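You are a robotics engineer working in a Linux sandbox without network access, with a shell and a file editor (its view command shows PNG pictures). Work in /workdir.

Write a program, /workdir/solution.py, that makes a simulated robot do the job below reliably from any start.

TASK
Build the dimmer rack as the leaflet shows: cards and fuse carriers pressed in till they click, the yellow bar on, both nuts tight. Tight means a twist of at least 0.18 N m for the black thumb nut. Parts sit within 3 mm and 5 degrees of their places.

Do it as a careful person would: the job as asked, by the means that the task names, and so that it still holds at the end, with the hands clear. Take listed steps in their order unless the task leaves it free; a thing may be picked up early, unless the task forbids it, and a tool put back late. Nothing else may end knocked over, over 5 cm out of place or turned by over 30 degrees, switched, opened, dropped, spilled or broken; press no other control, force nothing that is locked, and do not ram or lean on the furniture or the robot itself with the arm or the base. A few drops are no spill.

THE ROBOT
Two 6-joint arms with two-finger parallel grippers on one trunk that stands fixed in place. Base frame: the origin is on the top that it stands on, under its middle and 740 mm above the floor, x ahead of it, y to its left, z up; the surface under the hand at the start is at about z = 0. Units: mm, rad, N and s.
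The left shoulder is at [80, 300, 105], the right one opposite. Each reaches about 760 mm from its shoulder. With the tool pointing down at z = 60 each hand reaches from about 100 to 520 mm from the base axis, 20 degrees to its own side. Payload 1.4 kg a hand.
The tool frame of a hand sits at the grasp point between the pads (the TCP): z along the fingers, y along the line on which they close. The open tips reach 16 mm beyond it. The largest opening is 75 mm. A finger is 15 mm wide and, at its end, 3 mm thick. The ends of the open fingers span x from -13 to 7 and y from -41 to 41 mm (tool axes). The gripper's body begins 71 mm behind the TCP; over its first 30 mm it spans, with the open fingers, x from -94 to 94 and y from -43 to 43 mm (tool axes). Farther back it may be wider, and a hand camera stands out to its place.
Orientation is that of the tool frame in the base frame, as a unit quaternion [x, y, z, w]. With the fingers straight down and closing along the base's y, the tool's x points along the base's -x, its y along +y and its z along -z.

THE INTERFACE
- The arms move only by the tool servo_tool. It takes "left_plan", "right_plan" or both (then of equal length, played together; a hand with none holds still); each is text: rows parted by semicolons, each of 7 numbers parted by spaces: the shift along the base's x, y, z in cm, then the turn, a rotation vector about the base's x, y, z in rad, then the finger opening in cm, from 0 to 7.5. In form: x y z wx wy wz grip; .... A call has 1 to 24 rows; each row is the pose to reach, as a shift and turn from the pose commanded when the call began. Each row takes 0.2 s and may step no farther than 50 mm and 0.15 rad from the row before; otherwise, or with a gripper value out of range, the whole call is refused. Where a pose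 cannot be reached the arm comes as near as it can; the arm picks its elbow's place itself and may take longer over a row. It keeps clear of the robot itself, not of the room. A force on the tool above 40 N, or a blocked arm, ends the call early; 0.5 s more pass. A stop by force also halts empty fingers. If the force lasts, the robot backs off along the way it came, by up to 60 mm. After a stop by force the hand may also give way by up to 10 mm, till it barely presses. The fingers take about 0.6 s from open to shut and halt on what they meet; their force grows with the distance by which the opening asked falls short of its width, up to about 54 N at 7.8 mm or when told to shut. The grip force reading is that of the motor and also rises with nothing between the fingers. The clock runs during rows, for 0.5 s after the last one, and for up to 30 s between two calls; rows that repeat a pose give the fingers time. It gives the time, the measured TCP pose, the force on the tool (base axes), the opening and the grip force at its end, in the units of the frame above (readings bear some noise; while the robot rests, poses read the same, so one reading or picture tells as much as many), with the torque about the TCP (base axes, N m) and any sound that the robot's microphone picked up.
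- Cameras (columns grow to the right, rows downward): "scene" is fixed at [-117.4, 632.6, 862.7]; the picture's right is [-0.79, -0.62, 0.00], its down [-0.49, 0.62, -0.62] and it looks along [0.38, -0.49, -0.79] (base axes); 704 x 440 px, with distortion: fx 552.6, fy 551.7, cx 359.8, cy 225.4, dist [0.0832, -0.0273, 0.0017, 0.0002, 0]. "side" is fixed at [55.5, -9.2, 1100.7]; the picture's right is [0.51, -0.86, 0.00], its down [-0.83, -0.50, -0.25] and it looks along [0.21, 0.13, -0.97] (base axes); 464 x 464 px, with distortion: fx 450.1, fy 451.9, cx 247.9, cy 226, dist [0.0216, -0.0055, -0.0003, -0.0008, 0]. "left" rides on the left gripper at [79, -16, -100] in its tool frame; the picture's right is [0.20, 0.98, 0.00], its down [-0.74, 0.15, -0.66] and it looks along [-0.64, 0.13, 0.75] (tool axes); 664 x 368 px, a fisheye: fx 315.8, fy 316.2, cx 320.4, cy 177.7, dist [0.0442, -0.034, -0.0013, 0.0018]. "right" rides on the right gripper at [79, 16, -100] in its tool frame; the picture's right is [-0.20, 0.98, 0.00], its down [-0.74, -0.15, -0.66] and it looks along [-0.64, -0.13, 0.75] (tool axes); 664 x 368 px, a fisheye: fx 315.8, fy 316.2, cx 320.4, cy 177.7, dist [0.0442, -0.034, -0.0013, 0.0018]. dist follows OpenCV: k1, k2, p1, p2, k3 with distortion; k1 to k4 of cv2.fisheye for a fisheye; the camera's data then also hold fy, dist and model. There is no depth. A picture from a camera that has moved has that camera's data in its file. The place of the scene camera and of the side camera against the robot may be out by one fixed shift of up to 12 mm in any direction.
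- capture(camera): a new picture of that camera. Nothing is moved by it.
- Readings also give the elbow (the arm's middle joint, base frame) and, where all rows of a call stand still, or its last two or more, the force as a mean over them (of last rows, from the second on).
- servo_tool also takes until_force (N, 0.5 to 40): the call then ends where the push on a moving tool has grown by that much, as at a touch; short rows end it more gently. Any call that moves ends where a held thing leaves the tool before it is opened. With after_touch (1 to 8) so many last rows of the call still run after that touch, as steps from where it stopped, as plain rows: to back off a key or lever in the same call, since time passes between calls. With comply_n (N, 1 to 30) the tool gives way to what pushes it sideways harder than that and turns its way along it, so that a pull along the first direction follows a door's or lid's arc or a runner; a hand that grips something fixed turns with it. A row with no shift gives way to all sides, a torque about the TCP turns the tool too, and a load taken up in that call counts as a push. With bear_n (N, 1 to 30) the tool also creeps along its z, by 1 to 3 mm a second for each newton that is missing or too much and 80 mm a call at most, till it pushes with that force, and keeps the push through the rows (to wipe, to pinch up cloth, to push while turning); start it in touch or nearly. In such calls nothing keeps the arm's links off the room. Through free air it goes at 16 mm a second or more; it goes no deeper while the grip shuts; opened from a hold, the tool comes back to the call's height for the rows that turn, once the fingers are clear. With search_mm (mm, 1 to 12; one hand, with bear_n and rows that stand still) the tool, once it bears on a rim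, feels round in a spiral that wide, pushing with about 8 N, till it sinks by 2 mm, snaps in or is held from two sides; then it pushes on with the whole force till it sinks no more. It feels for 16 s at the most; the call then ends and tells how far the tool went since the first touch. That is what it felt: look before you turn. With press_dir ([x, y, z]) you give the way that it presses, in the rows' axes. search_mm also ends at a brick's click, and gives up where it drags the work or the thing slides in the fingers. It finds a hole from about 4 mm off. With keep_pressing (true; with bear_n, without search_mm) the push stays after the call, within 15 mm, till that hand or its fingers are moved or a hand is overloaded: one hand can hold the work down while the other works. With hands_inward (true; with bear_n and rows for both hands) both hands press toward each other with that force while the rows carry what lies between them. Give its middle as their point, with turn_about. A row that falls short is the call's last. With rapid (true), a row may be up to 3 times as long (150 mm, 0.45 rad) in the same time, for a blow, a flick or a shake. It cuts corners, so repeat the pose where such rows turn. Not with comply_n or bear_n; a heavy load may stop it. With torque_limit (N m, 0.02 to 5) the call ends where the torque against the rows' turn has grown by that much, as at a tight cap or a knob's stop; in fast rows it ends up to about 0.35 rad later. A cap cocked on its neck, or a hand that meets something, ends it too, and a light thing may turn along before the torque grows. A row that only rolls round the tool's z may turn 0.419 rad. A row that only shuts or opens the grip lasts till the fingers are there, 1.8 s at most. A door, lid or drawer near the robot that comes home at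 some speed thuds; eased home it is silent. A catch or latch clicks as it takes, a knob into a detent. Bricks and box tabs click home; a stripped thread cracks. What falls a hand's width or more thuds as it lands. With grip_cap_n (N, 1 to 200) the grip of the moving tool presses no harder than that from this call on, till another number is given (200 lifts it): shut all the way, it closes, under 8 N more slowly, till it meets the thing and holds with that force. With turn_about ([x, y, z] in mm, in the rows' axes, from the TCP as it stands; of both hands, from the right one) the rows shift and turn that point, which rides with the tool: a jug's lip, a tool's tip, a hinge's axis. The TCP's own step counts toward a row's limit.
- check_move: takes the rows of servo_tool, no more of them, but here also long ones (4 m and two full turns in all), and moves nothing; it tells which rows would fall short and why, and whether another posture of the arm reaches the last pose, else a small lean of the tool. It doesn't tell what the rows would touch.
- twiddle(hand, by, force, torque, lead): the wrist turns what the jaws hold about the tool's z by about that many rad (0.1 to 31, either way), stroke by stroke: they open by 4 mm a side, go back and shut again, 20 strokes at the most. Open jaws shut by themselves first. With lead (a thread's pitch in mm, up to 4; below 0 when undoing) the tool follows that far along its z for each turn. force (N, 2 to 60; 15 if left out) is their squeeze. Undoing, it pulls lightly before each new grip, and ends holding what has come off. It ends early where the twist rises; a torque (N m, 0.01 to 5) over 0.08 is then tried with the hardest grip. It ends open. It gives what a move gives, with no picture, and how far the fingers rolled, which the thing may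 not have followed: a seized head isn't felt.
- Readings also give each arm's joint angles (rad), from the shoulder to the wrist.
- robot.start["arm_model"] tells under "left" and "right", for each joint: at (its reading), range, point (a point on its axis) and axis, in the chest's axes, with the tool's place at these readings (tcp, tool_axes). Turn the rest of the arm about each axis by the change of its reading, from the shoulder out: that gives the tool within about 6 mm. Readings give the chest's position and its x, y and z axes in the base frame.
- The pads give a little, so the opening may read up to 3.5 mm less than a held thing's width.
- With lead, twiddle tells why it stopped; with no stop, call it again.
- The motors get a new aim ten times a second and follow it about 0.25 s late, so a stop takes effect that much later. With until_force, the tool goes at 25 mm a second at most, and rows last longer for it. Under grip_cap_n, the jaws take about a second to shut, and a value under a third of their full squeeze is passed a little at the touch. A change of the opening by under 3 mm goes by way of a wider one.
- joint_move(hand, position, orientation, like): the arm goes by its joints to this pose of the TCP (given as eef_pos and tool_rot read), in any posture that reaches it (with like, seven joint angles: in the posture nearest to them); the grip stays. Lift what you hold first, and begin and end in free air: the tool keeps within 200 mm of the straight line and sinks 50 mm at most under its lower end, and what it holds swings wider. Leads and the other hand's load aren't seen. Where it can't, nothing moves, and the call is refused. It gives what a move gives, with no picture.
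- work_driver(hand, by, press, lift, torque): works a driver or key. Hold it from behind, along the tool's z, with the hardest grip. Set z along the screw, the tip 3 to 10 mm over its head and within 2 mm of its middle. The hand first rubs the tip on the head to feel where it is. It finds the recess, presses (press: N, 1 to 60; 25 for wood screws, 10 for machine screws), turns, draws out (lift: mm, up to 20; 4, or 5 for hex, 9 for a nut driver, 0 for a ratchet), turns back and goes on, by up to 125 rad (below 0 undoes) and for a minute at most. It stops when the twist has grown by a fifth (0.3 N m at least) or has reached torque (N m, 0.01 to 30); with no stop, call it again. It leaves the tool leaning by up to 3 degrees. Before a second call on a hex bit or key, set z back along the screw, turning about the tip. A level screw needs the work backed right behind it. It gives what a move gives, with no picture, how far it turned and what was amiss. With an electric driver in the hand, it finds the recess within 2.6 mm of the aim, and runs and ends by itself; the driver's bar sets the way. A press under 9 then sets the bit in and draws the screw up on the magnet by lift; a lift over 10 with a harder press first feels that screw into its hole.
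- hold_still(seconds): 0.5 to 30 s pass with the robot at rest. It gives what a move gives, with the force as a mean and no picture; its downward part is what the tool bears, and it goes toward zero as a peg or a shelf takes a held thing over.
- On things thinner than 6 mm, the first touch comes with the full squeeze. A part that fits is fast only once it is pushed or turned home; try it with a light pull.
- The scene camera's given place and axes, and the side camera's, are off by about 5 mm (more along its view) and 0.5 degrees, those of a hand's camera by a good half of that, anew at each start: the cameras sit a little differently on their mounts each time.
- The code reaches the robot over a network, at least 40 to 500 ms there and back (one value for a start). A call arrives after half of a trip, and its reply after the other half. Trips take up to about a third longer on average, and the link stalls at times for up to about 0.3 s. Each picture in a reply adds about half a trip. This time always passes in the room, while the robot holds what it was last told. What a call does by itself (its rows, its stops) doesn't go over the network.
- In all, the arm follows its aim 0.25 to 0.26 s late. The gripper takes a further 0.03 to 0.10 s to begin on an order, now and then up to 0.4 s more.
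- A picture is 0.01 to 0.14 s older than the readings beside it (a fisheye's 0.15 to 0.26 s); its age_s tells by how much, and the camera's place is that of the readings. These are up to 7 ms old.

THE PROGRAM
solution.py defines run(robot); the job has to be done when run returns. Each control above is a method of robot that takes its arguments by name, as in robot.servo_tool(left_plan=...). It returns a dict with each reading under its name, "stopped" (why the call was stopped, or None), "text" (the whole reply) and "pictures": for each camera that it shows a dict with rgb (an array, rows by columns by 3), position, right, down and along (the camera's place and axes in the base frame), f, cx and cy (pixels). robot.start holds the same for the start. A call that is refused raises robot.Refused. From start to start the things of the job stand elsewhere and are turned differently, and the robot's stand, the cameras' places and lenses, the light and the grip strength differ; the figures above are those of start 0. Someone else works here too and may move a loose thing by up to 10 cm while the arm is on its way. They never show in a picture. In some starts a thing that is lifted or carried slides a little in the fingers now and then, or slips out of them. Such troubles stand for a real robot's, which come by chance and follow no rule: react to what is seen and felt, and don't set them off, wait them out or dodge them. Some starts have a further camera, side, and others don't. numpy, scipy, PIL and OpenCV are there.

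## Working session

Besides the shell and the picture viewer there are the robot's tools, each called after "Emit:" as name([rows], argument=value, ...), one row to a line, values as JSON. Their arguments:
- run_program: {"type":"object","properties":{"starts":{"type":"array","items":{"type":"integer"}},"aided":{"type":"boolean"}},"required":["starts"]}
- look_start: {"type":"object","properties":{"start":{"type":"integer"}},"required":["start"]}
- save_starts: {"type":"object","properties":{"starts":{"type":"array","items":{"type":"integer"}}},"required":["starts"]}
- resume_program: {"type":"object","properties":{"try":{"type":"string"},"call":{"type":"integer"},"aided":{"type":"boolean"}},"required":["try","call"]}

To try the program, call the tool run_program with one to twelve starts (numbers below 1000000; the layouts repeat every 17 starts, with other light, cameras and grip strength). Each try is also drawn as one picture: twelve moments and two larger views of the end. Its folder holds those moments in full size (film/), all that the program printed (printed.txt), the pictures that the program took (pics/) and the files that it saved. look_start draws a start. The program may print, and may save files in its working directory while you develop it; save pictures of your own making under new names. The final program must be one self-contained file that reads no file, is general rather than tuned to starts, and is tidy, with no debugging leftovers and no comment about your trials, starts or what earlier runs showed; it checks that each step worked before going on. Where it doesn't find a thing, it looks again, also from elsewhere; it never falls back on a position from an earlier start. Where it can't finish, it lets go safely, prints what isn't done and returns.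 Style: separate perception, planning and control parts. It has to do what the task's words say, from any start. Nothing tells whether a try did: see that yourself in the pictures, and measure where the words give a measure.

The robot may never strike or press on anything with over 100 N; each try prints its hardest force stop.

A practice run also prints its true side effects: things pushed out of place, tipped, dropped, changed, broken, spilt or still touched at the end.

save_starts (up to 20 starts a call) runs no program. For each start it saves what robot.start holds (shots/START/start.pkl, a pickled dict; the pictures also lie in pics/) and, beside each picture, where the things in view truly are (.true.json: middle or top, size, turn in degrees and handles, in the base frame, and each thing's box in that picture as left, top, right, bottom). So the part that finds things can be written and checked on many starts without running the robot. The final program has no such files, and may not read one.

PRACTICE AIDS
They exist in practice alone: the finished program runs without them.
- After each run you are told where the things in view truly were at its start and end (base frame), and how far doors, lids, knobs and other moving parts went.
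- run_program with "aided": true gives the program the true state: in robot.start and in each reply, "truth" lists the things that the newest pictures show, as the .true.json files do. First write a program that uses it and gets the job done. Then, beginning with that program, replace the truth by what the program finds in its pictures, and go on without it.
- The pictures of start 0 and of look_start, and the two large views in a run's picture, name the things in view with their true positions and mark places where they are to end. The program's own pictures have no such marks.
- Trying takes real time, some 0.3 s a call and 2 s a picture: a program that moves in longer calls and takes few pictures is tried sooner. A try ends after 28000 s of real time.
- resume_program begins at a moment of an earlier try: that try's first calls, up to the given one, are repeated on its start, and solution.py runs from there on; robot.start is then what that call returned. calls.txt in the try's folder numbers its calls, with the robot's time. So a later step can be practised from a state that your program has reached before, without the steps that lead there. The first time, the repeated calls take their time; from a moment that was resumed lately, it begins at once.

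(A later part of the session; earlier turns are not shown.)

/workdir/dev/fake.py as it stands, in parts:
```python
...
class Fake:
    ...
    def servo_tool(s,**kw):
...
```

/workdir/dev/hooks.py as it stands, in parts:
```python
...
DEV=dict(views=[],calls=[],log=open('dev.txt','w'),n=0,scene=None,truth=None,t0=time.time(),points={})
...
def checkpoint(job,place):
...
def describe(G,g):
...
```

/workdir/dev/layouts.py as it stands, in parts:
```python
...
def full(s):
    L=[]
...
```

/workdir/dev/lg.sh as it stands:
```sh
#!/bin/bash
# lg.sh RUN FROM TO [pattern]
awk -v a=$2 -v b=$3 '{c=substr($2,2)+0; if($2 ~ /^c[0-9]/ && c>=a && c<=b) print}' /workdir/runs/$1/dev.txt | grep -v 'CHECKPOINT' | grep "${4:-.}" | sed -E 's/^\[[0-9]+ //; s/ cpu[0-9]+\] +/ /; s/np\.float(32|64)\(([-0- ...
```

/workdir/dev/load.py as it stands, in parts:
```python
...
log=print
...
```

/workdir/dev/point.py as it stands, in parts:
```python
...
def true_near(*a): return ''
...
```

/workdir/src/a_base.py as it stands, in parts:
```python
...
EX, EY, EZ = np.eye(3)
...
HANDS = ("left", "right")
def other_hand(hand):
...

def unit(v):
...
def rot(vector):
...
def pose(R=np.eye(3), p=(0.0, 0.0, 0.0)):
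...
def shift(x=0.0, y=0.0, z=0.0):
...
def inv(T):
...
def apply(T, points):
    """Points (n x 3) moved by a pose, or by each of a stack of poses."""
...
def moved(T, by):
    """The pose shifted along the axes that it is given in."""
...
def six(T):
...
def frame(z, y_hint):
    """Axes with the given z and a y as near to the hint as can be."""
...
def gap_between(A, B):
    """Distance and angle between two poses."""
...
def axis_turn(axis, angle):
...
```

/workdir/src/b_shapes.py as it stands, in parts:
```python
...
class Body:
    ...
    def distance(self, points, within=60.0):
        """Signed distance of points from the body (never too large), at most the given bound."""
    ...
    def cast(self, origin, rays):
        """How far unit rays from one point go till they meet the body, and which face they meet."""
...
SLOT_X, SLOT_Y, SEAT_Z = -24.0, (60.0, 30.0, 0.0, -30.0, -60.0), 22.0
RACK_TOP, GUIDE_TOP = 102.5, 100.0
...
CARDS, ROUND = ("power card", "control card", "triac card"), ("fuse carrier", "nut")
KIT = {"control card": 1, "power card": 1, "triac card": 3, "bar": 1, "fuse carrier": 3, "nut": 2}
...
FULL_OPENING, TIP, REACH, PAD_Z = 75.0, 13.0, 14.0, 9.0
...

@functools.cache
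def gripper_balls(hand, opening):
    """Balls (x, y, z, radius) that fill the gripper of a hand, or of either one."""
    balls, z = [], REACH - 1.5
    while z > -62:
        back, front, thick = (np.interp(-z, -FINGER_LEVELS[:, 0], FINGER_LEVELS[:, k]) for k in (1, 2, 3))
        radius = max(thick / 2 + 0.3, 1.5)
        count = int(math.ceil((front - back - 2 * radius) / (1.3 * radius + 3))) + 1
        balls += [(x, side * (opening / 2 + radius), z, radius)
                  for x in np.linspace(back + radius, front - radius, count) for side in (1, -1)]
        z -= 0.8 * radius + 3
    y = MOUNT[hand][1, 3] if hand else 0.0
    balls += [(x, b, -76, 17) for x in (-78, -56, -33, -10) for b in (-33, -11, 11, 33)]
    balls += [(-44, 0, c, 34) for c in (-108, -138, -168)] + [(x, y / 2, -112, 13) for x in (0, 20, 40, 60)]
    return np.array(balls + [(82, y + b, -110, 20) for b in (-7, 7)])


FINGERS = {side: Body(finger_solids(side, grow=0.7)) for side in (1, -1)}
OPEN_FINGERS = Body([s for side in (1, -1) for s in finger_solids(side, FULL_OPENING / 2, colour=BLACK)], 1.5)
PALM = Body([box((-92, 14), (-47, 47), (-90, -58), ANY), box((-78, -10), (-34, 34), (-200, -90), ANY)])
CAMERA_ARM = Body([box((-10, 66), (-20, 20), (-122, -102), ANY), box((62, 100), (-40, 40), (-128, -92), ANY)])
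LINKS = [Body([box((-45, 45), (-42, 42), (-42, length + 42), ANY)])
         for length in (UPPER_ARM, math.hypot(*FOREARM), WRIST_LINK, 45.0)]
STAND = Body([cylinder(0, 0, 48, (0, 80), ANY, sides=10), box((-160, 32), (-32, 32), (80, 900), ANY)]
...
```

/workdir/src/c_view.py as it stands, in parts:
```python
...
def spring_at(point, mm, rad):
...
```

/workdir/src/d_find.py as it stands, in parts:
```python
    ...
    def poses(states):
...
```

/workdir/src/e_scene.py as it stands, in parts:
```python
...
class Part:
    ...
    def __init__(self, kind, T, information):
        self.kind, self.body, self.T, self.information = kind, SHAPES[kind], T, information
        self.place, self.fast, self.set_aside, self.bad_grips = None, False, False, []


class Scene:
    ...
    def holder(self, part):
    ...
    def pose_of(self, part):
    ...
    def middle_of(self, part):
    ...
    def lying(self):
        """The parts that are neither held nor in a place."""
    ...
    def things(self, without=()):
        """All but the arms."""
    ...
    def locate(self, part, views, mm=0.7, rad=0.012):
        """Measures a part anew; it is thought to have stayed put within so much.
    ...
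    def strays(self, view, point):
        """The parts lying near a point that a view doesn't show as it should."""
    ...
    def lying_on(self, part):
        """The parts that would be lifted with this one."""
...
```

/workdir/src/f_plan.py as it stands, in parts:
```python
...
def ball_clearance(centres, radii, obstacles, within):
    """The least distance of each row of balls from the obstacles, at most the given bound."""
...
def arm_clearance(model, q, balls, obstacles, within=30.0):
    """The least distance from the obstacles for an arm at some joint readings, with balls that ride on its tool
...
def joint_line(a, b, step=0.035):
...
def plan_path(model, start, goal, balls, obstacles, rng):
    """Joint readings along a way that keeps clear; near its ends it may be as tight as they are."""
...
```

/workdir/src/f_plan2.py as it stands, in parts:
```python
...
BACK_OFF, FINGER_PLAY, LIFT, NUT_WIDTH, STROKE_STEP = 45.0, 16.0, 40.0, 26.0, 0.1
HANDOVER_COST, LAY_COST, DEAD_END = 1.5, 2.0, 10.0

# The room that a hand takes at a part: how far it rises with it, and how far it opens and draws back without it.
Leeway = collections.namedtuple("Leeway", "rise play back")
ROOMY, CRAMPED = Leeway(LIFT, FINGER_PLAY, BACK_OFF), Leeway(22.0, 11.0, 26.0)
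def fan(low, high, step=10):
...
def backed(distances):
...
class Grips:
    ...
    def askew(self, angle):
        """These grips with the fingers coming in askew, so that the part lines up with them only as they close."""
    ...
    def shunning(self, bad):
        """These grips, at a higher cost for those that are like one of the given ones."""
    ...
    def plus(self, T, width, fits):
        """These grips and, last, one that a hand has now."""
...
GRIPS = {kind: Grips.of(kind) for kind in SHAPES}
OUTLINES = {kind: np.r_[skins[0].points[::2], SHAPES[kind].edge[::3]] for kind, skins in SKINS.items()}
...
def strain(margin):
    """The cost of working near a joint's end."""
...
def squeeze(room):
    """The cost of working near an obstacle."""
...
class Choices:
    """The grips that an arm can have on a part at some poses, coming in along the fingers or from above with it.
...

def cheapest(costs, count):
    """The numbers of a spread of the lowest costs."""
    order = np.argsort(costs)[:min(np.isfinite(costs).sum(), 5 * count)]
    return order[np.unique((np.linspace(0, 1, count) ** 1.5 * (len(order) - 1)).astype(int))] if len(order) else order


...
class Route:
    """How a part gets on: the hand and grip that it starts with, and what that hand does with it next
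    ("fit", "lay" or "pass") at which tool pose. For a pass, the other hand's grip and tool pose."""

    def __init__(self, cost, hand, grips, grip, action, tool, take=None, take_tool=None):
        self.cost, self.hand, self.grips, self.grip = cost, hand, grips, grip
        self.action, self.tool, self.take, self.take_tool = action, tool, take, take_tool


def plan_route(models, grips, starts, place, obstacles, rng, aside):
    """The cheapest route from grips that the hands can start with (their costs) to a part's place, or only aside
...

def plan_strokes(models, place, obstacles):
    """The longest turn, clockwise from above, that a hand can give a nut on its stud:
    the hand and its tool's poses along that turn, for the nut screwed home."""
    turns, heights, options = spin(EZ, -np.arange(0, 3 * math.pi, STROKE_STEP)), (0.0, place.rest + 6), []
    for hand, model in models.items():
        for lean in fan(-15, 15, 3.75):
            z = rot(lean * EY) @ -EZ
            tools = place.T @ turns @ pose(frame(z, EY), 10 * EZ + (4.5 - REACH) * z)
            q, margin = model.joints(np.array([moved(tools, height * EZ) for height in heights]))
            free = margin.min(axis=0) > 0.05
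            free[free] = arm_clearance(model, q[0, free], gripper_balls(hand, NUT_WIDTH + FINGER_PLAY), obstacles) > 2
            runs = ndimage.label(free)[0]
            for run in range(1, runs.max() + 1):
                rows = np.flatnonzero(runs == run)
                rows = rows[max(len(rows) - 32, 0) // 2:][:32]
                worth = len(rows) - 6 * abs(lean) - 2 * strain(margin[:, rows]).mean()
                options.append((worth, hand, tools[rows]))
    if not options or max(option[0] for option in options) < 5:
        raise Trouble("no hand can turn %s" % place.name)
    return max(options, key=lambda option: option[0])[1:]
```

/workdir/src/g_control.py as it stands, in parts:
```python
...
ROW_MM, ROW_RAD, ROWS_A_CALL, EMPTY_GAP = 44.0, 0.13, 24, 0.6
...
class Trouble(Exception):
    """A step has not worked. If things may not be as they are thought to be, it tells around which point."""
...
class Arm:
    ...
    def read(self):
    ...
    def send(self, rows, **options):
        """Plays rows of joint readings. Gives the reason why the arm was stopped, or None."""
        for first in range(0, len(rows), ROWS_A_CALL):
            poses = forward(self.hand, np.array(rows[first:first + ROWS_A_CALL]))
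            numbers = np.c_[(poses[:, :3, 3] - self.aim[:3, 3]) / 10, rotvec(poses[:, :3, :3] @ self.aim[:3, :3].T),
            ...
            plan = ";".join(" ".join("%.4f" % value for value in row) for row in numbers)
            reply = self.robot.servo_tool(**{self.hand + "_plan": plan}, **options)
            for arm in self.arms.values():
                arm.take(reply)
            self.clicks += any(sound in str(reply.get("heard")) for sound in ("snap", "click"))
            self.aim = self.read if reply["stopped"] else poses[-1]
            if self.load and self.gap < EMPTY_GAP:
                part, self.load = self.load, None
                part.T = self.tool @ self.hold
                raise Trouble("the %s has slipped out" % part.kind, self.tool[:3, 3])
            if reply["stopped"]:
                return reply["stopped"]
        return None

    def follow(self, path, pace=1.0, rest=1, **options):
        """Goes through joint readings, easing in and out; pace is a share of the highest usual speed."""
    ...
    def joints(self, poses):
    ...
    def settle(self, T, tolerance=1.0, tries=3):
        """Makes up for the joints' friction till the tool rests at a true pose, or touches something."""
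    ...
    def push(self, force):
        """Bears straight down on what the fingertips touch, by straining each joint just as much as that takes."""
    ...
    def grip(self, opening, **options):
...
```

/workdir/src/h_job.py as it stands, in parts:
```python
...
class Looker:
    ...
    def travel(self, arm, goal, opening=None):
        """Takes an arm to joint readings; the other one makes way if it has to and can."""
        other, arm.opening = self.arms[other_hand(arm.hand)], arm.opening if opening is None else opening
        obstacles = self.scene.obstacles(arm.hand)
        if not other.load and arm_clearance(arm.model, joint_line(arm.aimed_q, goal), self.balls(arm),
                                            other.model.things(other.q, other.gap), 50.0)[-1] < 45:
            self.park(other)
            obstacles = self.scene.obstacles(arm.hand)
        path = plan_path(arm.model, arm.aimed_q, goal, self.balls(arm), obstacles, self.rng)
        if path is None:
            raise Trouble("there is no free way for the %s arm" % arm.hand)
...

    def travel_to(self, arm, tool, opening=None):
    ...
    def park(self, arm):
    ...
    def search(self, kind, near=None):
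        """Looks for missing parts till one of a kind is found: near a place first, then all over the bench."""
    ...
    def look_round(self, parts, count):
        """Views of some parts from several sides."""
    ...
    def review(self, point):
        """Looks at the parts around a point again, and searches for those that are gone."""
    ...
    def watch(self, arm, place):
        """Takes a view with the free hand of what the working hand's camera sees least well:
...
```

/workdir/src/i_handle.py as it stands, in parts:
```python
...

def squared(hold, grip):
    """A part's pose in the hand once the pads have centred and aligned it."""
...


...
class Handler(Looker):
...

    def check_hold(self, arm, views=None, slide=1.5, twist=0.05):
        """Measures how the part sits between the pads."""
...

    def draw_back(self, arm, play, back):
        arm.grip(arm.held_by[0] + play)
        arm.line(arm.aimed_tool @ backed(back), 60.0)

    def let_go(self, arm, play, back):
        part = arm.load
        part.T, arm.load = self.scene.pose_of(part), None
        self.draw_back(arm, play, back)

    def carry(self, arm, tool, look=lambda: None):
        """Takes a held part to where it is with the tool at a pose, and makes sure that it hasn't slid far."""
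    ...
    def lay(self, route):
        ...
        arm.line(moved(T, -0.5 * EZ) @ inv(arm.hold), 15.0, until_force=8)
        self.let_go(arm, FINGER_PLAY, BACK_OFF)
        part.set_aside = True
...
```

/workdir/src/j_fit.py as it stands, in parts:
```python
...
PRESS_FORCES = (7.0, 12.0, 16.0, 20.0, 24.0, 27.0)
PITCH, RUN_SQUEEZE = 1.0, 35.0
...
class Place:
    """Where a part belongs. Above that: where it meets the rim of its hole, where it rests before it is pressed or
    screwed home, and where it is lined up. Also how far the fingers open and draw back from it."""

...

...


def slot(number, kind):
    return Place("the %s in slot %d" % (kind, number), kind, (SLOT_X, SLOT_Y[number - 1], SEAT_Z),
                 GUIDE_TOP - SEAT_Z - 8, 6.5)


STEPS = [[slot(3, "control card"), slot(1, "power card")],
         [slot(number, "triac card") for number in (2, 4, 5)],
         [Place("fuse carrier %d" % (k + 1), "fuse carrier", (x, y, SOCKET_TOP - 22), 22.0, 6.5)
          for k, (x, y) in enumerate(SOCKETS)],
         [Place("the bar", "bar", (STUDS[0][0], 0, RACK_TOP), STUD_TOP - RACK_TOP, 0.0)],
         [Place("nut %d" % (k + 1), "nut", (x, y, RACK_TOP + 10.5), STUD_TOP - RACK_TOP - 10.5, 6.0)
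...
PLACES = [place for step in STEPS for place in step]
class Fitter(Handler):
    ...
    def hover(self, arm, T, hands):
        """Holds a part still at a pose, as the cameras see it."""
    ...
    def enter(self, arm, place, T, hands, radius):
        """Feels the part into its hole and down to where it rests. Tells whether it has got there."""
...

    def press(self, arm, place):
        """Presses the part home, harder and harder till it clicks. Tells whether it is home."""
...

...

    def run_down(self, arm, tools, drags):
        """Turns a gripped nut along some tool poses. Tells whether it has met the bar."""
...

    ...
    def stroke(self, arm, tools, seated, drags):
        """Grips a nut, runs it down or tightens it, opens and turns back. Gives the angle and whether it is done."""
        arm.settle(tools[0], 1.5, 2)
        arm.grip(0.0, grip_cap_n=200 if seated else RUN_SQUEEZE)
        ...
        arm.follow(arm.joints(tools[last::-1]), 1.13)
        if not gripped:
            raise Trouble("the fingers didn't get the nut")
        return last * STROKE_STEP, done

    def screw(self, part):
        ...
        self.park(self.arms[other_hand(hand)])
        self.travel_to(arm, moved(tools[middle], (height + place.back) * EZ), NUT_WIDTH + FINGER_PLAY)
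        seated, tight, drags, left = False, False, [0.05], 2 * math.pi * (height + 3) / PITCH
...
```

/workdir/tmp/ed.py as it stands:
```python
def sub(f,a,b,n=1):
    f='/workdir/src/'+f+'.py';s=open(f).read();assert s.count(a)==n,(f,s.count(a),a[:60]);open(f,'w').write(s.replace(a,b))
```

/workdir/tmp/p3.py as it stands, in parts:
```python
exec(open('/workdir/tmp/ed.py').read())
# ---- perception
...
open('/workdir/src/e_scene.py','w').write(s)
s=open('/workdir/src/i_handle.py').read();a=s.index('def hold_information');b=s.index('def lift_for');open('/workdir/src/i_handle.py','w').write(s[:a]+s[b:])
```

```bash
cd /workdir; cp -r src dev/old/src_mid22; cat > tmp/e4.py <<'E'
exec(open('/workdir/tmp/ed.py').read())
# ---------------- control
sub('g_control','''            reply = self.robot.servo_tool(**{self.hand + "_plan": plan}, **options)
            for arm in self.arms.values():
                arm.take(reply)
            self.clicks += any(sound in str(reply.get("heard")) for sound in ("snap", "click"))
            self.aim = self.read if reply["stopped"] else poses[-1]
''','''            try:
                reply = self.robot.servo_tool(**{self.hand + "_plan": plan}, **options)
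            except self.robot.Refused as refusal:
                raise Trouble("the %s arm refused to move: %s" % (self.hand, refusal))
            for arm in self.arms.values():
                arm.take(reply)
            self.clicks += any(sound in str(reply.get("heard")) for sound in ("snap", "click"))
            short = any("out of reach" in key for key in reply) and np.linalg.norm(self.force) < 5
            self.aim = self.read if reply["stopped"] or short else poses[-1]
''')
sub('g_control','''            if reply["stopped"]:
                return reply["stopped"]
        return None
''','''            if (reply["stopped"] or any("leant on something" in key for key in reply)
                    or short and gap_between(self.read, poses[-1])[0] > 8):
                return True
        return False
''')
sub('g_control','Gives the reason why the arm was stopped, or None.','Tells whether the arm was stopped or held up.')
sub('h_job','''        other, arm.opening = self.arms[other_hand(arm.hand)], arm.opening if opening is None else opening
        obstacles = self.scene.obstacles(arm.hand)
        if not other.load and arm_clearance(arm.model, joint_line(arm.aimed_q, goal), self.balls(arm),
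                                            other.model.things(other.q, other.gap), 50.0)[-1] < 45:
            self.park(other)
            obstacles = self.scene.obstacles(arm.hand)
        path = plan_path(arm.model, arm.aimed_q, goal, self.balls(arm), obstacles, self.rng)
''','''        other = self.arms[other_hand(arm.hand)]
        if gap_between(arm.aim, arm.read)[0] > 6 and np.linalg.norm(arm.force) < 3.5:
            arm.aim = arm.read
        if opening is not None and opening < arm.opening - 5:
            arm.grip(opening)
        arm.opening = arm.opening if opening is None else opening
        if not other.load and arm_clearance(arm.model, goal[None], self.balls(arm),
                                            other.model.things(other.q, other.gap), 50.0)[0] < 45:
            self.park(other)
        path = plan_path(arm.model, arm.aimed_q, goal, self.balls(arm), self.scene.obstacles(arm.hand), self.rng)
''')
sub('e_scene','''        self.place, self.fast, self.set_aside, self.bad_grips = None, False, False, []
''','''        self.place, self.bad_grips, self.drags = None, [], 0
        self.clicked = self.fast = self.stuck = self.set_aside = False
''')
# ---------------- planning
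sub('f_plan2','''def cheapest(costs, count):''','''@functools.cache
def skewed_grips(kind, angle):
    return GRIPS[kind].askew(angle)


class Picks:
    """The ways in which the hands can take a lying part up, with the usual room around it or with less."""

    def __init__(self, models, part, obstacles, leeway):
        x, y, z = min(apply(part.T, part.body.corners), key=lambda corner: corner[2])
        in_rack = abs(x - SLOT_X) < 52 and abs(y) < 80
        self.leeway = leeway._replace(rise=max(leeway.rise, (RACK_TOP + 8 - z) * in_rack))
        variants = [GRIPS[part.kind]] if leeway is ROOMY else [skewed_grips(part.kind, angle) for angle in SKEWS]
        variants = [grips.shunning(part.bad_grips) for grips in variants]
        self.choices = {hand: [Choices(model, grips, part.T[None], grips.cost, obstacles, 0.0, self.leeway)
                               for grips in variants] for hand, model in models.items()}
        self.costs = {hand: np.min([choices.by_grip for choices in self.choices[hand]], axis=0) for hand in HANDS}

    def tool_for(self, hand, grip):
        return min(self.choices[hand], key=lambda choices: choices.by_grip[grip]).tool_for(grip)


def cheapest(costs, count):''')
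sub('f_plan2','''HANDOVER_COST, LAY_COST, DEAD_END = 1.5, 2.0, 10.0
''','''HANDOVER_COST, LAY_COST, DEAD_END = 1.5, 2.0, 10.0
SKEWS, TOUCH_RISE = (0.0, 0.2, -0.2, 0.4, -0.4), 25.0
''')
sub('f_plan2','''        self.action, self.tool, self.take, self.take_tool = action, tool, take, take_tool
''','''        self.action, self.tool, self.take, self.take_tool = action, tool, take, take_tool
        self.part = self.place = self.picks = None
''')
sub('f_plan2','''    ("fit", "lay" or "pass") at which tool pose. For a pass, the other hand's grip and tool pose."""''',
'''    ("fit", "lay" or "pass") at which tool pose. For a pass, the other hand's grip and tool pose.
    For a part that still lies, the ways to take it up."""''')
sub('f_plan2','''def plan_strokes(models, place, obstacles):''','''def plan_touch(models, part, slides, slide_costs, obstacles):
    """The best way to set a hand's shut fingertips on top of a part and to make one of some slides with it:
    the hand, its tool's pose and the slide. None if there is no way."""
    above = apply(part.T, part.body.middle) + 200 * EZ
    top = above - cast([(part.body, part.T)], above, -EZ[None])[0][0] * EZ
    leans = np.r_[[(0, 0, 0)], np.concatenate([lean * axis_turn(2, fan(0, 315, 45)) @ EX for lean in fan(12, 48, 12)])]
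    turns = (rot(leans)[:, None] @ axis_turn(2, fan(0, 340, 20)) @ frame(-EZ, EY)).reshape(-1, 3, 3)
    tools, options = pose(turns, top) @ backed(REACH), []
    for hand, model in models.items():
        balls = gripper_balls(hand, 0.0)
        shank = balls[balls[:, 2] < 0]
        free = tools[(model.joints(tools)[1] > 0.025)
                     & (ball_clearance(apply(tools, shank[:, :3]), shank[:, 3], [(part.body, part.T)], 5.0) > 2)]
        for slide, slide_cost in zip(slides, slide_costs):
            cost = slide_cost + 8 * (1 + free[:, 2, 2])
            for offset in (0 * slide, TOUCH_RISE * EZ, slide / 2, slide, slide + TOUCH_RISE * EZ):
                live = np.isfinite(cost)
                q, margin = model.joints(moved(free[live], offset))
                cost[live] += 0.3 * (strain(margin) + squeeze(arm_clearance(model, q, balls, obstacles, 15.0)))
            options += [(cost[k], hand, free[k], slide) for k in cheapest(cost, 1)]
    return min(options, key=lambda option: option[0])[1:] if options else None


def plan_drag(models, part, obstacles):
    """A touch that slides a lying part to where it can be picked up."""
    grips, points = GRIPS[part.kind], apply(part.T, OUTLINES[part.kind]) + 4 * EZ
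    slides = np.concatenate([far * axis_turn(2, fan(0, 340, 20)) @ EX for far in (30, 55, 80)])
    swept = (points + np.multiply.outer(slides, (0.3, 0.65, 1.0, 1.2)).swapaxes(1, 2)[:, :, None]).reshape(len(slides), -1, 3)
    slides = slides[ball_clearance(swept, np.zeros(swept.shape[1]), obstacles, 5.0) > 1]
    costs = np.array([min(Choices(model, grips, moved(part.T, slide)[None], grips.cost, obstacles).by_place[0]
                          for model in models.values()) + np.linalg.norm(slide) / 200 for slide in slides])
    best = cheapest(costs, 8)
    return plan_touch(models, part, slides[best], costs[best], obstacles)


def plan_strokes(models, place, obstacles):''')

s=open('/workdir/src/i_handle.py').read()
a=s.index('def squared');b=s.index('    def check_hold')
s=s[:a]+'''DRAG_FORCE = 5.0


def squared(kind, hold, grip):
    """A part's pose in the hand once the pads have centred and aligned it."""
    line = hold[:3, :3] @ unit(grip[:3, 1] * (1, 1, 0) if kind in ROUND else np.round(grip[:3, 1]))
    middle = apply(hold, apply(grip, PAD_Z * EZ))
    return shift(*middle * (1, 0, 1)) @ pose(rot(np.cross(line, EY))) @ shift(*-middle) @ hold


def gap_suits(gap, width, extra=0.0):
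    return max(width - 4.5, EMPTY_GAP) < gap < width + 2.5 + extra


class Handler(Looker):
    """Picks parts up, passes them from hand to hand, lays them down and drags them."""

    def route_for(self, part, place, aside=False):
        """The best route for a part to a place, or only aside. None if there is none."""
        scene, arm, grips = self.scene, self.scene.holder(part), GRIPS[part.kind].shunning(part.bad_grips)
        obstacles, routes = scene.things([part]), []
        for leeway in (ROOMY,) if arm else (ROOMY, CRAMPED):
            if arm:
                grips, picks = grips.plus(inv(arm.hold), *arm.held_by), None
                starts = {hand: np.full(len(grips.T), np.inf) for hand in HANDS}
                starts[arm.hand][-1] = 0.0
            else:
                picks = Picks(scene.models, part, obstacles, leeway)
                starts = {hand: picks.costs[hand] + (leeway is CRAMPED) for hand in HANDS}
            route = plan_route(scene.models, grips, starts, place, obstacles, self.rng, aside)
            if route:
                route.part, route.place, route.picks = part, place, picks
                routes.append(route)
                if route.cost < DEAD_END:
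                    break
        return min(routes, key=lambda route: route.cost, default=None)

    def recheck(self, arm, part):
        """Makes sure with a hand's camera that a part and its neighbours are about where they are thought to be."""
        scene, planned, view = self.scene, self.scene.middle_of(part), self.scene.look(arm.hand)
        mm, rad, limit = (3.0, 0.04, 10.0) if scene.holder(part) else (1.0, 0.02, 6.0)
        if not scene.locate(part, [view], mm, rad) or np.linalg.norm(scene.middle_of(part) - planned) > limit:
            raise Trouble("the %s isn't where it was" % part.kind, planned)
        for other in [] if scene.holder(part) else scene.strays(view, planned):
            if other is not part and not scene.locate(other, [view], 3.0, 0.1):
                raise Trouble("the %s isn't where it was" % other.kind, scene.middle_of(other))

    def approach(self, arm, part, G, opening, back):
        """Brings the open fingers round a part that lies about or that the other hand holds.
        Tells whether they have got there."""
        try:
            self.travel_to(arm, self.scene.pose_of(part) @ G @ backed(back), opening)
        except Trouble:
            part.bad_grips.append(G)
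            raise
        self.recheck(arm, part)
        tool = self.scene.pose_of(part) @ G
        arm.line(tool @ backed(REACH + 6), 80.0, until_force=12)
        arm.settle(tool @ backed(REACH + 6), 1.5)
        if arm.line(tool, 25.0, until_force=12):
            return False
        arm.settle(tool, 1.0)
        return gap_between(arm.tool, tool)[0] < 5

    def take(self, arm, part, tool, grips, grip, leeway=ROOMY):
        scene, width, giver = self.scene, grips.width[grip], self.scene.holder(part)
        G = inv(scene.pose_of(part)) @ tool
        arrived = self.approach(arm, part, G, width + leeway.play, leeway.back)
        hold = squared(part.kind, inv(arm.tool) @ scene.pose_of(part), G)
        if arrived:
            arm.grip(0.0)
        log('      gripped', part.kind, 'width', width, 'gap', arm.gap, 'off', six(inv(scene.pose_of(part) @ G) @ arm.tool) * [1, 1, 1, 57, 57, 57])  # DEV
        if not arrived or not gap_suits(arm.gap, width, 15 * gap_between(inv(hold), G)[1]):
            part.bad_grips.append(G)
            arm.grip(max(width + leeway.play, arm.gap + 8 * arrived))
            arm.line(arm.tool @ backed(leeway.back), 60.0)
            raise Trouble("the fingers didn't get the %s" % part.kind, scene.middle_of(part))
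        if giver:
            giver.load = None
        arm.load, arm.hold, arm.held_by = part, hold, (width, grips.fits[grip])
        part.stuck = part.clicked = False
        if giver:
            self.draw_back(giver, ROOMY)
        else:
            arm.line(moved(arm.aimed_tool, leeway.rise * EZ), 50.0)
        self.check_hold(arm)

    def pick(self, route):
        self.take(self.arms[route.hand], route.part, route.picks.tool_for(route.hand, route.grip),
                  route.grips, route.grip, route.picks.leeway)

'''+s[b:]
s=s.replace('''    def draw_back(self, arm, play, back):
        arm.grip(arm.held_by[0] + play)
        arm.line(arm.aimed_tool @ backed(back), 60.0)

    def let_go(self, arm, play, back):
        part = arm.load
        part.T, arm.load = self.scene.pose_of(part), None
        self.draw_back(arm, play, back)
''','''    def draw_back(self, arm, leeway):
        arm.grip(arm.held_by[0] + leeway.play)
        arm.line(arm.aimed_tool @ backed(leeway.back), 60.0)

    def let_go(self, arm, leeway):
        part = arm.load
        part.T, arm.load = self.scene.pose_of(part), None
        self.draw_back(arm, leeway)
''').replace('self.let_go(arm, FINGER_PLAY, BACK_OFF)','self.let_go(arm, ROOMY)')
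s+='''
    def touch(self, arm, part, tool):
        """Sets the shut fingertips on a part."""
        before = self.scene.middle_of(part)
        self.travel_to(arm, moved(tool, TOUCH_RISE * EZ), 0.0)
        self.recheck(arm, part)
        tool = moved(tool, self.scene.middle_of(part) - before)
        arm.line(moved(tool, 5 * EZ), 40.0, until_force=10)
        arm.settle(moved(tool, 5 * EZ))
        arm.line(moved(tool, -2 * EZ), 15.0)

    def drag(self, part, hand, tool, slide):
        """Slides a part along the bench under the fingertips."""
        arm = self.arms[hand]
        part.drags += 1
        self.touch(arm, part, tool)
        arm.push(DRAG_FORCE)
        start = arm.tool[:3, 3]
        arm.line(moved(arm.aimed_tool, slide), 20.0)
        log('      dragged', arm.tool[:3, 3] - start, slide, 'F', arm.force, true_near(arm))  # DEV
        arm.push(0.0)
        part.T = moved(part.T, (arm.tool[:3, 3] - start) * (1, 1, 0))
        arm.line(moved(arm.aimed_tool, TOUCH_RISE * EZ), 40.0)
        self.review(self.scene.middle_of(part))
'''
open('/workdir/src/i_handle.py','w').write(s)

# ---------------- fitting
sub('j_fit','''screwed home, and where it is lined up. Also how far the fingers open and draw back from it."""''','''screwed home. Also the room that a hand takes there."""''')
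sub('j_fit','''Above that: where it meets the rim of its hole, where it rests before it is pressed or''','''Above that: where it meets the rim of its hole, and where it rests before it is pressed or''')
sub('j_fit','''

def slot(number, kind):''','''
    def holds(self, T):
        """Whether a part at a pose has gone into this place, if not all the way."""
        beside, above = self.offset(T)
        return (beside < 4 and above < min(self.rest + 8, self.rim - 1) and T[2, 2] > 0.97
                and (self.kind not in CARDS or T[0, 0] > 0.9))


def slot(number, kind):''')
s=open('/workdir/src/j_fit.py').read()
a=s.index('    def press(self');b=s.index('    def run_down')
s=s[:a]+'''    def press(self, arm, part):
        """Bears down on a part, harder and harder till it clicks."""
        clicks = arm.clicks
        for force in PRESS_FORCES[:1 if part.kind == "bar" else None]:
            stopped = arm.push(force)
            log('      pressed', force, (0, arm.tool[2, 3]), 'F', arm.force, true_near(arm))  # DEV
            if stopped or arm.clicks > clicks:
                break
        if not stopped:
            arm.push(force / 3)
        arm.push(0.0)
        part.clicked |= arm.clicks > clicks

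    def fit(self, route):
        scene, arm, part, place = self.scene, self.arms[route.hand], route.part, route.place
        T, hands = route.tool @ arm.hold, [arm.hand]

        def look():
            views = self.watch(arm, place)
            hands.extend(view.hand for view in views)
            return views + [scene.look(arm.hand)]

        self.carry(arm, moved(route.tool, place.leeway.rise * EZ), look)
        try:
            for radius in (2.5, 2.5, 4.0, 3.0):
                self.hover(arm, moved(T, (place.rim + 5) * EZ), hands)
                if self.enter(arm, place, T, hands, radius):
                    break
                arm.line(moved(T, (place.rim + 7) * EZ) @ inv(arm.hold), 25.0)
            else:
                part.bad_grips.append(inv(arm.hold))
                arm.held_by = (arm.held_by[0], False)
                raise Trouble("%s doesn't go in" % place.name)
        except Trouble:
            arm.line(moved(T, place.leeway.rise * EZ) @ inv(arm.hold), 25.0)
            raise
        if part.kind != "nut":
            self.press(arm, part)
        self.let_go(arm, place.leeway)
        above = self.confirm(part, place, moved(T, place.rest * (not part.clicked) * EZ), self.views(arm, hands))
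        part.fast = (part.clicked or part.kind == "bar") and above < 2.5

    def confirm(self, part, place, T, views):
        """Makes sure that a part that has been let go is in its place, about at a pose. Gives its height there."""
        part.T, part.information, part.place = T, spring_at(part.body.middle, 1.5, 0.02), None
        seen = self.scene.locate(part, views, 2.0, 0.02)
        log('      confirm', place.name, seen, place.offset(part.T), part.clicked, true_near(None, part.T[:3, 3]))  # DEV
        if not seen or not place.holds(part.T):
            raise Trouble("%s hasn't stayed in" % place.name, self.scene.middle_of(part))
        above = place.offset(part.T)[1]
        part.T, part.place = pose(T[:3, :3], apply(place.T, above * (above > 2.5) * EZ)), place
        return above

    def press_home(self, part):
        """Presses a part that is in its place home with the fingertips. If it won't go, it has to be fitted anew."""
        place = part.place
        touch = plan_touch(self.scene.models, part, np.zeros((1, 3)), [0.0], self.scene.things([part]))
        if touch:
            arm = self.arms[touch[0]]
            self.touch(arm, part, touch[1])
            self.press(arm, part)
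            arm.line(moved(arm.aimed_tool, TOUCH_RISE * EZ), 40.0)
        T = pose(part.T[:3, :3], place.T[:3, 3]) if part.clicked else part.T
        part.fast = self.confirm(part, place, T, self.look_round([part], 2)) < 2.5 or part.clicked
        if not part.fast:
            part.place, part.stuck = None, True
            raise Trouble("%s doesn't go home" % place.name)

'''+s[b:]
s=s.replace('''        """Grips a nut, runs it down or tightens it, opens and turns back. Gives the angle and whether it is done."""''',
'''        """Grips a nut, runs it down or tightens it, opens and turns back.
        Tells whether it has had the nut, how far it has turned and whether that is done."""''')
s=s.replace('''        if not gripped:
            raise Trouble("the fingers didn't get the nut")
        return last * STROKE_STEP, done
''','''        return gripped, last * STROKE_STEP, done
''')
a=s.index("        self.travel_to(arm, moved(tools[middle], (height")
s=s[:a]+'''        self.travel_to(arm, moved(tools[middle], (height + place.leeway.back) * EZ), NUT_WIDTH + FINGER_PLAY)
        scene.look(hand)
        arm.line(moved(tools[middle], height * EZ), 30.0, until_force=12)
        arm.follow(arm.joints(moved(tools[middle::-1], height * EZ)))
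        gripped, seated, tight, drags, left = True, False, False, [0.05], 2 * math.pi * (height + 3) / PITCH
        while gripped and left > 0 and not tight:
            gripped, angle, done = self.stroke(arm, moved(tools, (height - sunk) * EZ), seated, drags)
            seated, tight = done, seated and done
            left, height = left - max(angle, 1.0), max(height - PITCH * angle / (2 * math.pi), 0.0)
        arm.follow(arm.joints(moved(tools[:middle + 1], height * EZ)))
        arm.line(moved(arm.aimed_tool, place.leeway.back * EZ), 40.0)
        above = self.confirm(part, place, moved(place.T, height * EZ), [scene.look(hand)])
        part.fast = tight and above < 2.5
        if left <= 0 and above > place.rest - 1.5:
            part.place, part.stuck = None, True
        if not part.fast:
            raise Trouble("%s isn't tight yet" % place.name)
'''
open('/workdir/src/j_fit.py','w').write(s)
E
python3 tmp/e4.py; cat dev/replay.py | head -30; cat dev/fake.py | head -60
```

```text
exec(open('/workdir/dev/load.py').read())
def load(run):
    D=pickle.load(open(f'/workdir/runs/{run}/dev.pkl','rb'));start=int(run.split('start')[1])
    sc=Scene(Fake(0));views=[]
    for h,m in sc.models.items():
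        d=D['models'][h];m.stand=d['stand'];m.sightings=d['sightings'];m.finger_sighting=d['finger_sighting'];m.adopt(d['x'])
    for k,d in enumerate(D['views']):
        v=View(d['rgb'],sc.lens[d['hand']],d['hand'],d['stances']);v.white=d['white'];v.sighting=d['sighting'];v.truth=d['truth'];v.number=k;v.parts=d['parts'];v.call=d['call'];v.camera0=d['camera'];place_view(v,sc.models);views.append(v);sc.white[v.hand]=v.white
    sc.leaflet=[(LEAFLET,T) for T in D['leaflet']]
    for a in sc.arms.values(): a.raw=a.aim=forward(a.hand,REST)
    return sc,views,D
def draw(view,things,others=(),sc=2,gamma=.7,colour=(255,0,255),flip=True):
    im=cv2.resize((255*(view.rgb[...,::-1]/255)**gamma).astype(np.uint8),None,fx=sc,fy=sc,interpolation=cv2.INTER_CUBIC)
    for k,(b,T) in enumerate(things):
        if not len(b.edge): continue
        i,px,n,c=view.outline(b,T,[t for j,t in enumerate(things) if j!=k]+list(others))
        for p in px: cv2.circle(im,tuple(np.round(((p+.5)*sc-.5)*16).astype(int)),int(6*sc),colour,-1,cv2.LINE_AA,4)
    if flip: im=im[::-1,::-1].copy()
    cv2.putText(im,str(getattr(view,'number','')),(5,22),0,.7,(0,255,255),2)
    return im
def sheet(ims,cols,name='a'):
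    ims=list(ims)
    while len(ims)%cols: ims.append(np.zeros_like(ims[0]))
    cv2.imwrite(f'/workdir/tmp/{name}.png',np.vstack([np.hstack(ims[i:i+cols]) for i in range(0,len(ims),cols)]))
def residuals(m):
    q,seen,w=(np.array(c) for c in zip(*m.sightings));e=six(seen@inv(m.camera(q,m.x)))
    return np.einsum('ni,nij,nj->n',e,w,e)
def show_model(m):
    x=m.x;print(m.hand,'base',x[:3],np.degrees(x[3:6]),'off',np.degrees(x[6:12]),'sag',np.degrees(x[12:18]),'mount',x[18:21],np.degrees(x[21:]))
# a robot that only follows its rows, to test the planning offline
import pickle
class Fake:
    class Refused(Exception): pass
    def __init__(s,start):
        s.start=pickle.load(open(f'/workdir/shots/{start}/start.pkl','rb'));s.T={h:pose(Rotation.from_quat(s.start[h+'_tool_rot']).as_matrix(),s.start[h+'_eef_pos']) for h in HANDS};s.gap={h:75. for h in HANDS};s.n=0
    def rep(s):
        r={'stopped':None,'text':''}
        for h in HANDS: r.update({h+'_tool_rot':Rotation.from_matrix(s.T[h][:3,:3]).as_quat(),h+'_eef_pos':s.T[h][:3,3],h+'_finger_gap':s.gap[h],h+'_force':[0,0,0],h+'_ft_torque':[0,0,0]})
        return r
    def servo_tool(s,**kw):
        for h in HANDS:
            if h+'_plan' in kw:
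                R=np.array([[float(x) for x in r.split()] for r in kw[h+'_plan'].split(';')]);assert len(R)<=24;s.n+=len(R)
                P=pose(rot(R[:,3:6])@s.T[h][:3,:3],s.T[h][:3,3]+R[:,:3]*10);d,a=gap_between(np.r_[[s.T[h]],P[:-1]],P);assert d.max()<=50 and a.max()<=.15,(d,a)
                s.T[h]=P[-1];s.gap[h]=R[-1,6]*10
        return s.rep()
    def capture(s,camera):
        C=s.T[camera]@MOUNT[camera];p=dict(s.start['pictures'][camera]);p.update(right=C[:3,0],down=C[:3,1],along=C[:3,2],position=C[:3,3]);return {'pictures':{camera:p}}
```

```bash
cd /workdir; grep -h "confirm\|screwed" runs/020*/dev.txt | grep -i "nut\|screwed\|bar" | sed -E 's/^\[[^]]*\] +//; s/([0-9]\.[0-9]{2})[0-9]+/\1/g' | cut -c1-100 | sort | awk '{print}' | head -60; grep -h "confirm" runs/020*/dev.txt | grep "card\|fuse" | awk '{for(i=1;i<=NF;i++) if($i=="True"||$i=="False") printf "%s %.1f %.1f; ", substr($i,1,1), $(i+1), $(i+2)}'
```

```text
confirm nut 1 True 0.02 6.27 ('black', [307.0, 119.0, 127.0], -78.0, 0)
confirm nut 1 True 0.05 6.33 ('black', [307.0, 19.0, 127.0], -78.0, 0)
confirm nut 1 True 0.12 6.25 ('black', [306.0, 219.0, 127.0], 81.0, 0)
confirm nut 1 True 0.13 6.18 ('black', [306.0, -81.0, 127.0], 57.0, 0)
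confirm nut 1 True 0.20 6.19 ('black', [307.0, -81.0, 127.0], -145.0, 0)
confirm nut 1 True 0.28 6.59 ('black', [257.0, 219.0, 127.0], 152.0, 0)
confirm nut 1 True 0.29 6.40 ('black', [306.0, 219.0, 127.0], 154.0, 0)
confirm nut 1 True 0.42 5.86 ('black', [307.0, 119.0, 127.0], -129.0, 0)
confirm nut 1 True 0.45 6.46 ('black', [307.0, 119.0, 127.0], 42.0, 0)
confirm nut 1 True 0.48 6.32 ('black', [307.0, 169.0, 127.0], 87.0, 0)
confirm nut 2 True 0.20 6.33 ('black', [256.0, 11.0, 127.0], 18.0, 0)
confirm nut 2 True 0.22 6.09 ('black', [306.0, -39.0, 127.0], -112.0, 0)
confirm nut 2 True 0.31 6.43 ('black', [307.0, -189.0, 127.0], 77.0, 0)
confirm nut 2 True 0.39 6.50 ('black', [306.0, -289.0, 127.0], -100.0, 0)
confirm nut 2 True 0.40 6.20 ('black', [307.0, -89.0, 127.0], -1.0, 0)
confirm nut 2 True 0.60 6.30 ('black', [307.0, -89.0, 127.0], 123.0, 0)
confirm nut 2 True 0.70 6.18 ('black', [306.0, 11.0, 127.0], 15.0, 0)
confirm nut 2 True 0.90 6.13 ('black', [307.0, -89.0, 127.0], 180.0, 0)
confirm the bar True 0.21 1.27 ('locki', [307.0, 15.0, 108.0], -90.0, 0)
confirm the bar True 0.60 1.28 ('locki', [307.0, -85.0, 108.0], -90.0, 0)
confirm the bar True 0.80 0.99 ('locki', [306.0, 15.0, 108.0], -90.0, 0)
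confirm the bar True 0.90 1.26 ('locki', [307.0, -185.0, 108.0], -90.0, 0)
confirm the bar True 0.97 1.10 ('locki', [256.0, 114.0, 108.0], 90.0, 0)
confirm the bar True 1.24 1.29 ('locki', [306.0, 65.0, 108.0], -90.0, 0)
confirm the bar True 1.29 0.72 ('locki', [306.0, 116.0, 108.0], 90.0, 0)
confirm the bar True 1.32 0.97 ('locki', [306.0, 116.0, 108.0], 90.0, 1)
confirm the bar True 1.46 0.56 ('locki', [307.0, 16.0, 108.0], -90.0, 0)
confirm the bar True 1.49 2.06 ('locki', [305.0, -184.0, 109.0], -90.0, 0)
screwed True 0.82 -1.71 True ('black', [256.0, 11.0, 121.0], -19.0, 0)
screwed True 0.89 -0.95 True ('black', [306.0, -81.0, 121.0], -177.0, 0)
screwed True 0.98 -1.34 True ('black', [306.0, 219.0, 121.0], 47.0, 0)
screwed True 1.02 -1.49 True ('black', [256.0, 219.0, 121.0], 121.0, 0)
screwed True 1.04 -1.10 True ('black', [307.0, 169.0, 121.0], 52.0, 0)
screwed True 1.14 -1.39 True ('black', [307.0, 119.0, 121.0], -159.0, 0)
screwed True 1.16 -1.08 True ('black', [306.0, -189.0, 121.0], 43.0, 0)
screwed True 1.34 -1.21 True ('black', [306.0, -89.0, 121.0], 90.0, 0)
screwed True 1.38 -1.53 True ('black', [306.0, 11.0, 121.0], -16.0, 0)
screwed True 1.39 -0.82 True ('black', [306.0, -89.0, 121.0], -34.0, 0)
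screwed True 1.59 -1.84 True ('black', [307.0, 119.0, 121.0], -117.0, 0)
screwed True 1.61 -1.42 True ('black', [306.0, -39.0, 121.0], -145.0, 0)
screwed True 2.10 -1.99 True ('black', [307.0, 119.0, 121.0], 5.0, 0)
screwed True 2.17 -1.04 True ('black', [307.0, 19.0, 121.0], -108.0, 0)
T 0.6 0.7; T 0.5 0.6; T 0.3 0.7; T 0.4 0.6; T 0.8 0.6; T 0.3 -0.0; T 0.3 0.3; T 0.7 0.5; T 0.2 0.4; T 0.6 0.6; T 0.8 0.7; T 0.6 1.8; T 1.0 0.0; T 0.9 0.3; T 0.8 1.1; T 0.2 -0.7; T 0.5 0.8; T 0.5 0.3; T 0.6 0.7; T 0.6 0.5; T 0.5 0.1; T 0.9 0.2; T 0.7 0.1; T 0.7 -0.0; T 0.5 0.7; T 0.8 0.9; T 0.5 0.8; T 0.4 1.0; T 0.5 -0.2; T 0.4 0.1; T 0.2 0.4; T 0.4 0.6; T 0.6 0.3; T 0.7 0.8; T 0.8 0.6; T 0.3 0.3; T 0.6 0.2; T 0.8 0.7; T 0.9 0.6; T 0.6 0.9; T 0.3 0.4; T 0.4 0.5; T 0.2 -0.1; T 0.6 -0.1; T 0.3 -0.5; T 0.7 -0.1; T 0.4 0.7; T 0.2 0.6; T 0.3 0.5; T 0.4 0.5; T 0.3 -0.1; T 1.2 0.8; T 1.1 0.6; T 1.0 0.4; T 0.1 0.6; T 0.9 0.8; T 0.7 0.4; T 0.5 0.1; T 0.3 0.1; T 0.4 0.8; T 0.4 0.4; T 0.7 0.7; T 0.5 0.1; T 0.7 0.6; T 0.1 0.7; T 0.4 0.6; T 0.8 0.2; T 0.5 0.7; T 0.7 0.5; T 0.5 0.2; T 0.4 0.6; T 0.8 -0.3; T 0.2 0.3; T 1.2 1.1; T 0.9 0.7; T 0.4 0.9; T 0.7 0.2; T 0.8 0.1; T 0.5 0.9; T 0.1 -0.2; T 0.4 0.5; T 1.2 0.6; T 0.3 0.1; T 0.6 0.5; T 0.7 0.8; 
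```

```bash
cd /workdir; cat > src/k_job.py <<'E'


# =====================================================================================
# The job, part 4: what comes next
# =====================================================================================


class Job(Fitter):
    def unfinished(self, places):
        return [place for place in places if not any(part.place is place and part.fast for part in self.scene.parts)]

    def held(self):
        return [arm.load for arm in self.arms.values() if arm.load]

    def blockers(self, place):
        """The lying parts that another one would meet on its way into a place."""
        way = apply(moved(place.T, np.outer(np.linspace(0, place.leeway.rise, 4), EZ)), OUTLINES[place.kind])
        return [part for part in self.scene.lying() if part.body.distance(apply(inv(part.T), way), 5.0).min() < 1]

    def route_aside(self, part):
        return self.route_for(part, next(place for place in self.unfinished(PLACES) if place.kind == part.kind), True)

    def best_route(self, parts, places):
        """The cheapest route of any of the parts to the first of the free places that has a good one."""
        routes = []
        for place in places:
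            if not self.blockers(place):
                routes += filter(None, [self.route_for(part, place) for part in parts if part.kind == place.kind])
            if any(route.cost < DEAD_END for route in routes):
                break
        return min(routes, key=lambda route: route.cost, default=None)

    def follow(self, route):
        """Does the first step of a route."""
        if not route:
            raise Trouble("there is no way on for a part")
        log('  route', route.part.kind, self.scene.middle_of(route.part), 'held' if route.picks is None else 'pick' + ' cramped' * (route.picks.leeway.play < 16), route.hand, route.action, route.place.name, 'cost %.1f' % route.cost, describe(route.grips, route.grip), route.action == 'pass' and describe(route.grips, route.take), route.tool[:3, 3])  # DEV
        (self.pick if route.picks else {"pass": self.pass_over, "lay": self.lay, "fit": self.fit}[route.action])(route)

    def make_room(self, wanted, places):
        """Takes up a part that is in the way, or drags one that can't be taken up. Tells whether there was any."""
        scene = self.scene
        hindrances = sum([scene.lying_on(part) for part in wanted] + [self.blockers(place) for place in places], [])
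        spots = np.array([scene.middle_of(part) for part in wanted] + [place.T[:3, 3] for place in places])
        away = {part: part.body.distance(apply(inv(part.T), spots), 80.0).min() for part in scene.lying()}
        neighbours = [part for part in sorted(away, key=away.get) if away[part] < 80 and not part.set_aside]
        for part in dict.fromkeys(hindrances + wanted + neighbours):
            if not scene.lying_on(part):
                route = self.route_aside(part)
                if route and (part in hindrances or part not in wanted):
                    self.follow(route)
                    return True
                drag = not route and part.drags < 3 and plan_drag(scene.models, part, scene.things([part]))
                if drag:
                    log('  drag', part.kind, scene.middle_of(part), drag[0], drag[1][:3, 2], drag[2])  # DEV
                    self.drag(part, *drag)
                    return True
        return False

    def fetch(self, places):
        """Takes up a part for one of these places, or does what has to be done before that."""
        scene, kinds = self.scene, [place.kind for place in places]
        wanted = [part for part in scene.lying() if part.kind in kinds]
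        route = self.best_route([part for part in wanted if not scene.lying_on(part)], places)
        missing = [kind for kind in kinds if scene.missing()[kind]]
        if route and route.cost < DEAD_END:
            self.follow(route)
        elif missing:
            self.search(missing[0])
        elif not self.make_room(wanted, places):
            route = self.best_route(wanted, places)
            if not route:
                raise Trouble("no %s can be taken up" % kinds[0], self.scene.middle_of(wanted[0]))
            self.follow(route)

    def advance(self, places):
        """Does the next thing that brings a part nearer to one of these places."""
        held = self.held()
        for part in [] if held else self.scene.lying():
            part.place = next((place for place in places
                               if place.kind == part.kind and place.holds(part.T) and not part.stuck), None)
        started = [part for part in self.scene.parts if part.place in places]
        if held:
            self.follow(self.best_route(held, places) or self.route_aside(held[0]))
        elif started:
            (self.screw if started[0].kind == "nut" else self.press_home)(started[0])
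        else:
            self.fetch(places)

    def attempt(self, action, *arguments):
        """Does something. If that goes wrong, or its sums don't work out, it looks at what has happened.
        Tells whether it has worked."""
        try:
            action(*arguments)
            return True
        except (Trouble, ValueError, IndexError) as trouble:
            log('TROUBLE', trouble, '' if isinstance(trouble, Trouble) else traceback.format_exc())  # DEV
            self.scene.unseen = []
            if getattr(trouble, "near", None) is not None and action != self.review:
                self.attempt(self.review, trouble.near)
            return False

    def finish(self, step):
        """Works at the places of one step till they are done, or till too much has gone wrong. Tells which."""
        turns, troubles = 20 * len(step), 8 + 4 * len(step)
        while self.unfinished(step) and turns and troubles:
            checkpoint(self, self.unfinished(step)[0])  # DEV
            turns, troubles = turns - 1, troubles - (not self.attempt(self.advance, self.unfinished(step)))
        return not self.unfinished(step)

    def wind_up(self):
        """Lays aside whatever is still held, draws the arms back and tells how far the job has got."""
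        for _ in range(6):
            if self.held():
                self.attempt(lambda: self.follow(self.route_aside(self.held()[0])))
        for arm in self.arms.values():
            any(self.attempt(self.park, arm) for _ in range(3))
        undone = [place.name for place in self.unfinished(PLACES)]
        print("Not done: " + ", ".join(undone) if undone else "The rack is built.")

    def build(self):
        if any(self.attempt(self.survey) for _ in range(2)):
            for kind in KIT:
                if self.scene.missing()[kind]:
                    self.attempt(self.search, kind)
            for step in STEPS:
                if not self.finish(step):
                    break
        self.wind_up()


def run(robot):
    Job(robot).build()
E
sed -i 's/"LIMIT",3300/"LIMIT",4500/; s/'"'"'LIMIT'"'"',3300/'"'"'LIMIT'"'"',4500/' dev/hooks.py; grep -n "^LIMIT" dev/hooks.py; cat dev/load.py; W=220 dev/lg.sh 020_start4 341 400 'route\|TROUBLE\|gripped\|again\|found'
```

```text
15:LIMIT=globals().get('LIMIT',4500)
import glob,pickle,sys,os,time
for _f in sorted(glob.glob('/workdir/src/*.py')): exec(compile(open(_f).read(),_f,'exec'))
np.set_printoptions(precision=2,suppress=True,linewidth=200)
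exec(open('/workdir/dev/fake.py').read())
log=print
def describe(G,g):
    T=G.T[g];return 'w%.0f@%s z%s x%s'%(G.width[g],apply(T,(0,0,10)).round(),T[:3,2].round(1),T[:3,0].round(1))
c341 v109 again fuse carrier gain 1.45 share 0.75 cells 330 by [-0.58 1.18 -1.53 -4.04 -4.05 0.45]
c341 v109 route fuse carrier [-178.6 -229.01 56.76] held right fit fuse carrier 1 cost 0.2 w16@[ 2. -2. 35.] z[-0.2 0.3 -0.9] x[ 0.5 -0.8 -0.4] False [-113.08 43.8 73.9 ]
c342 v109 TROUBLE the fuse carrier has slipped out
c348 v112 again fuse carrier gain -0.83 share 0.29 cells 425 by [ 19.03 -6.2 3.65 -4.2 109.27 12.21]
c356 v116 found fuse carrier [-152.94 -121.03 13.69] tilt 106 gain 1.43 share 0.80
c356 v116 route fuse carrier [-152.94 -121.03 13.69] pick right fit fuse carrier 1 cost 3.0 w16@[ 2. 0. 32.] z[-0.9 0. -0.4] x[ 0.4 0. -0.9] False [-121.6 44.46 65.59]
c362 v117 gripped fuse carrier width 16.0 gap 32.3 off [-0.51 0.52 -5.98 -0. -0.41 -0.85]
c364 v117 TROUBLE the fingers didn't get the fuse carrier
c373 v120 route fuse carrier [-152.88 -120.95 13.44] pick left fit fuse carrier 1 cost 3.7 w16@[-0. 0. 31.] z[-0.9 0. -0.4] x[-0.4 0. 0.9] False [-119.6 45.61 64.64]
c385 v121 gripped fuse carrier width 16.0 gap 14.5 off [ 0.46 -0.4 0.81 -0.28 -0.05 0.01]
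c387 v122 again fuse carrier gain 1.34 share 0.70 cells 325 by [-0.65 -0.4 -1.19 -3.64 2.8 0.01]
```

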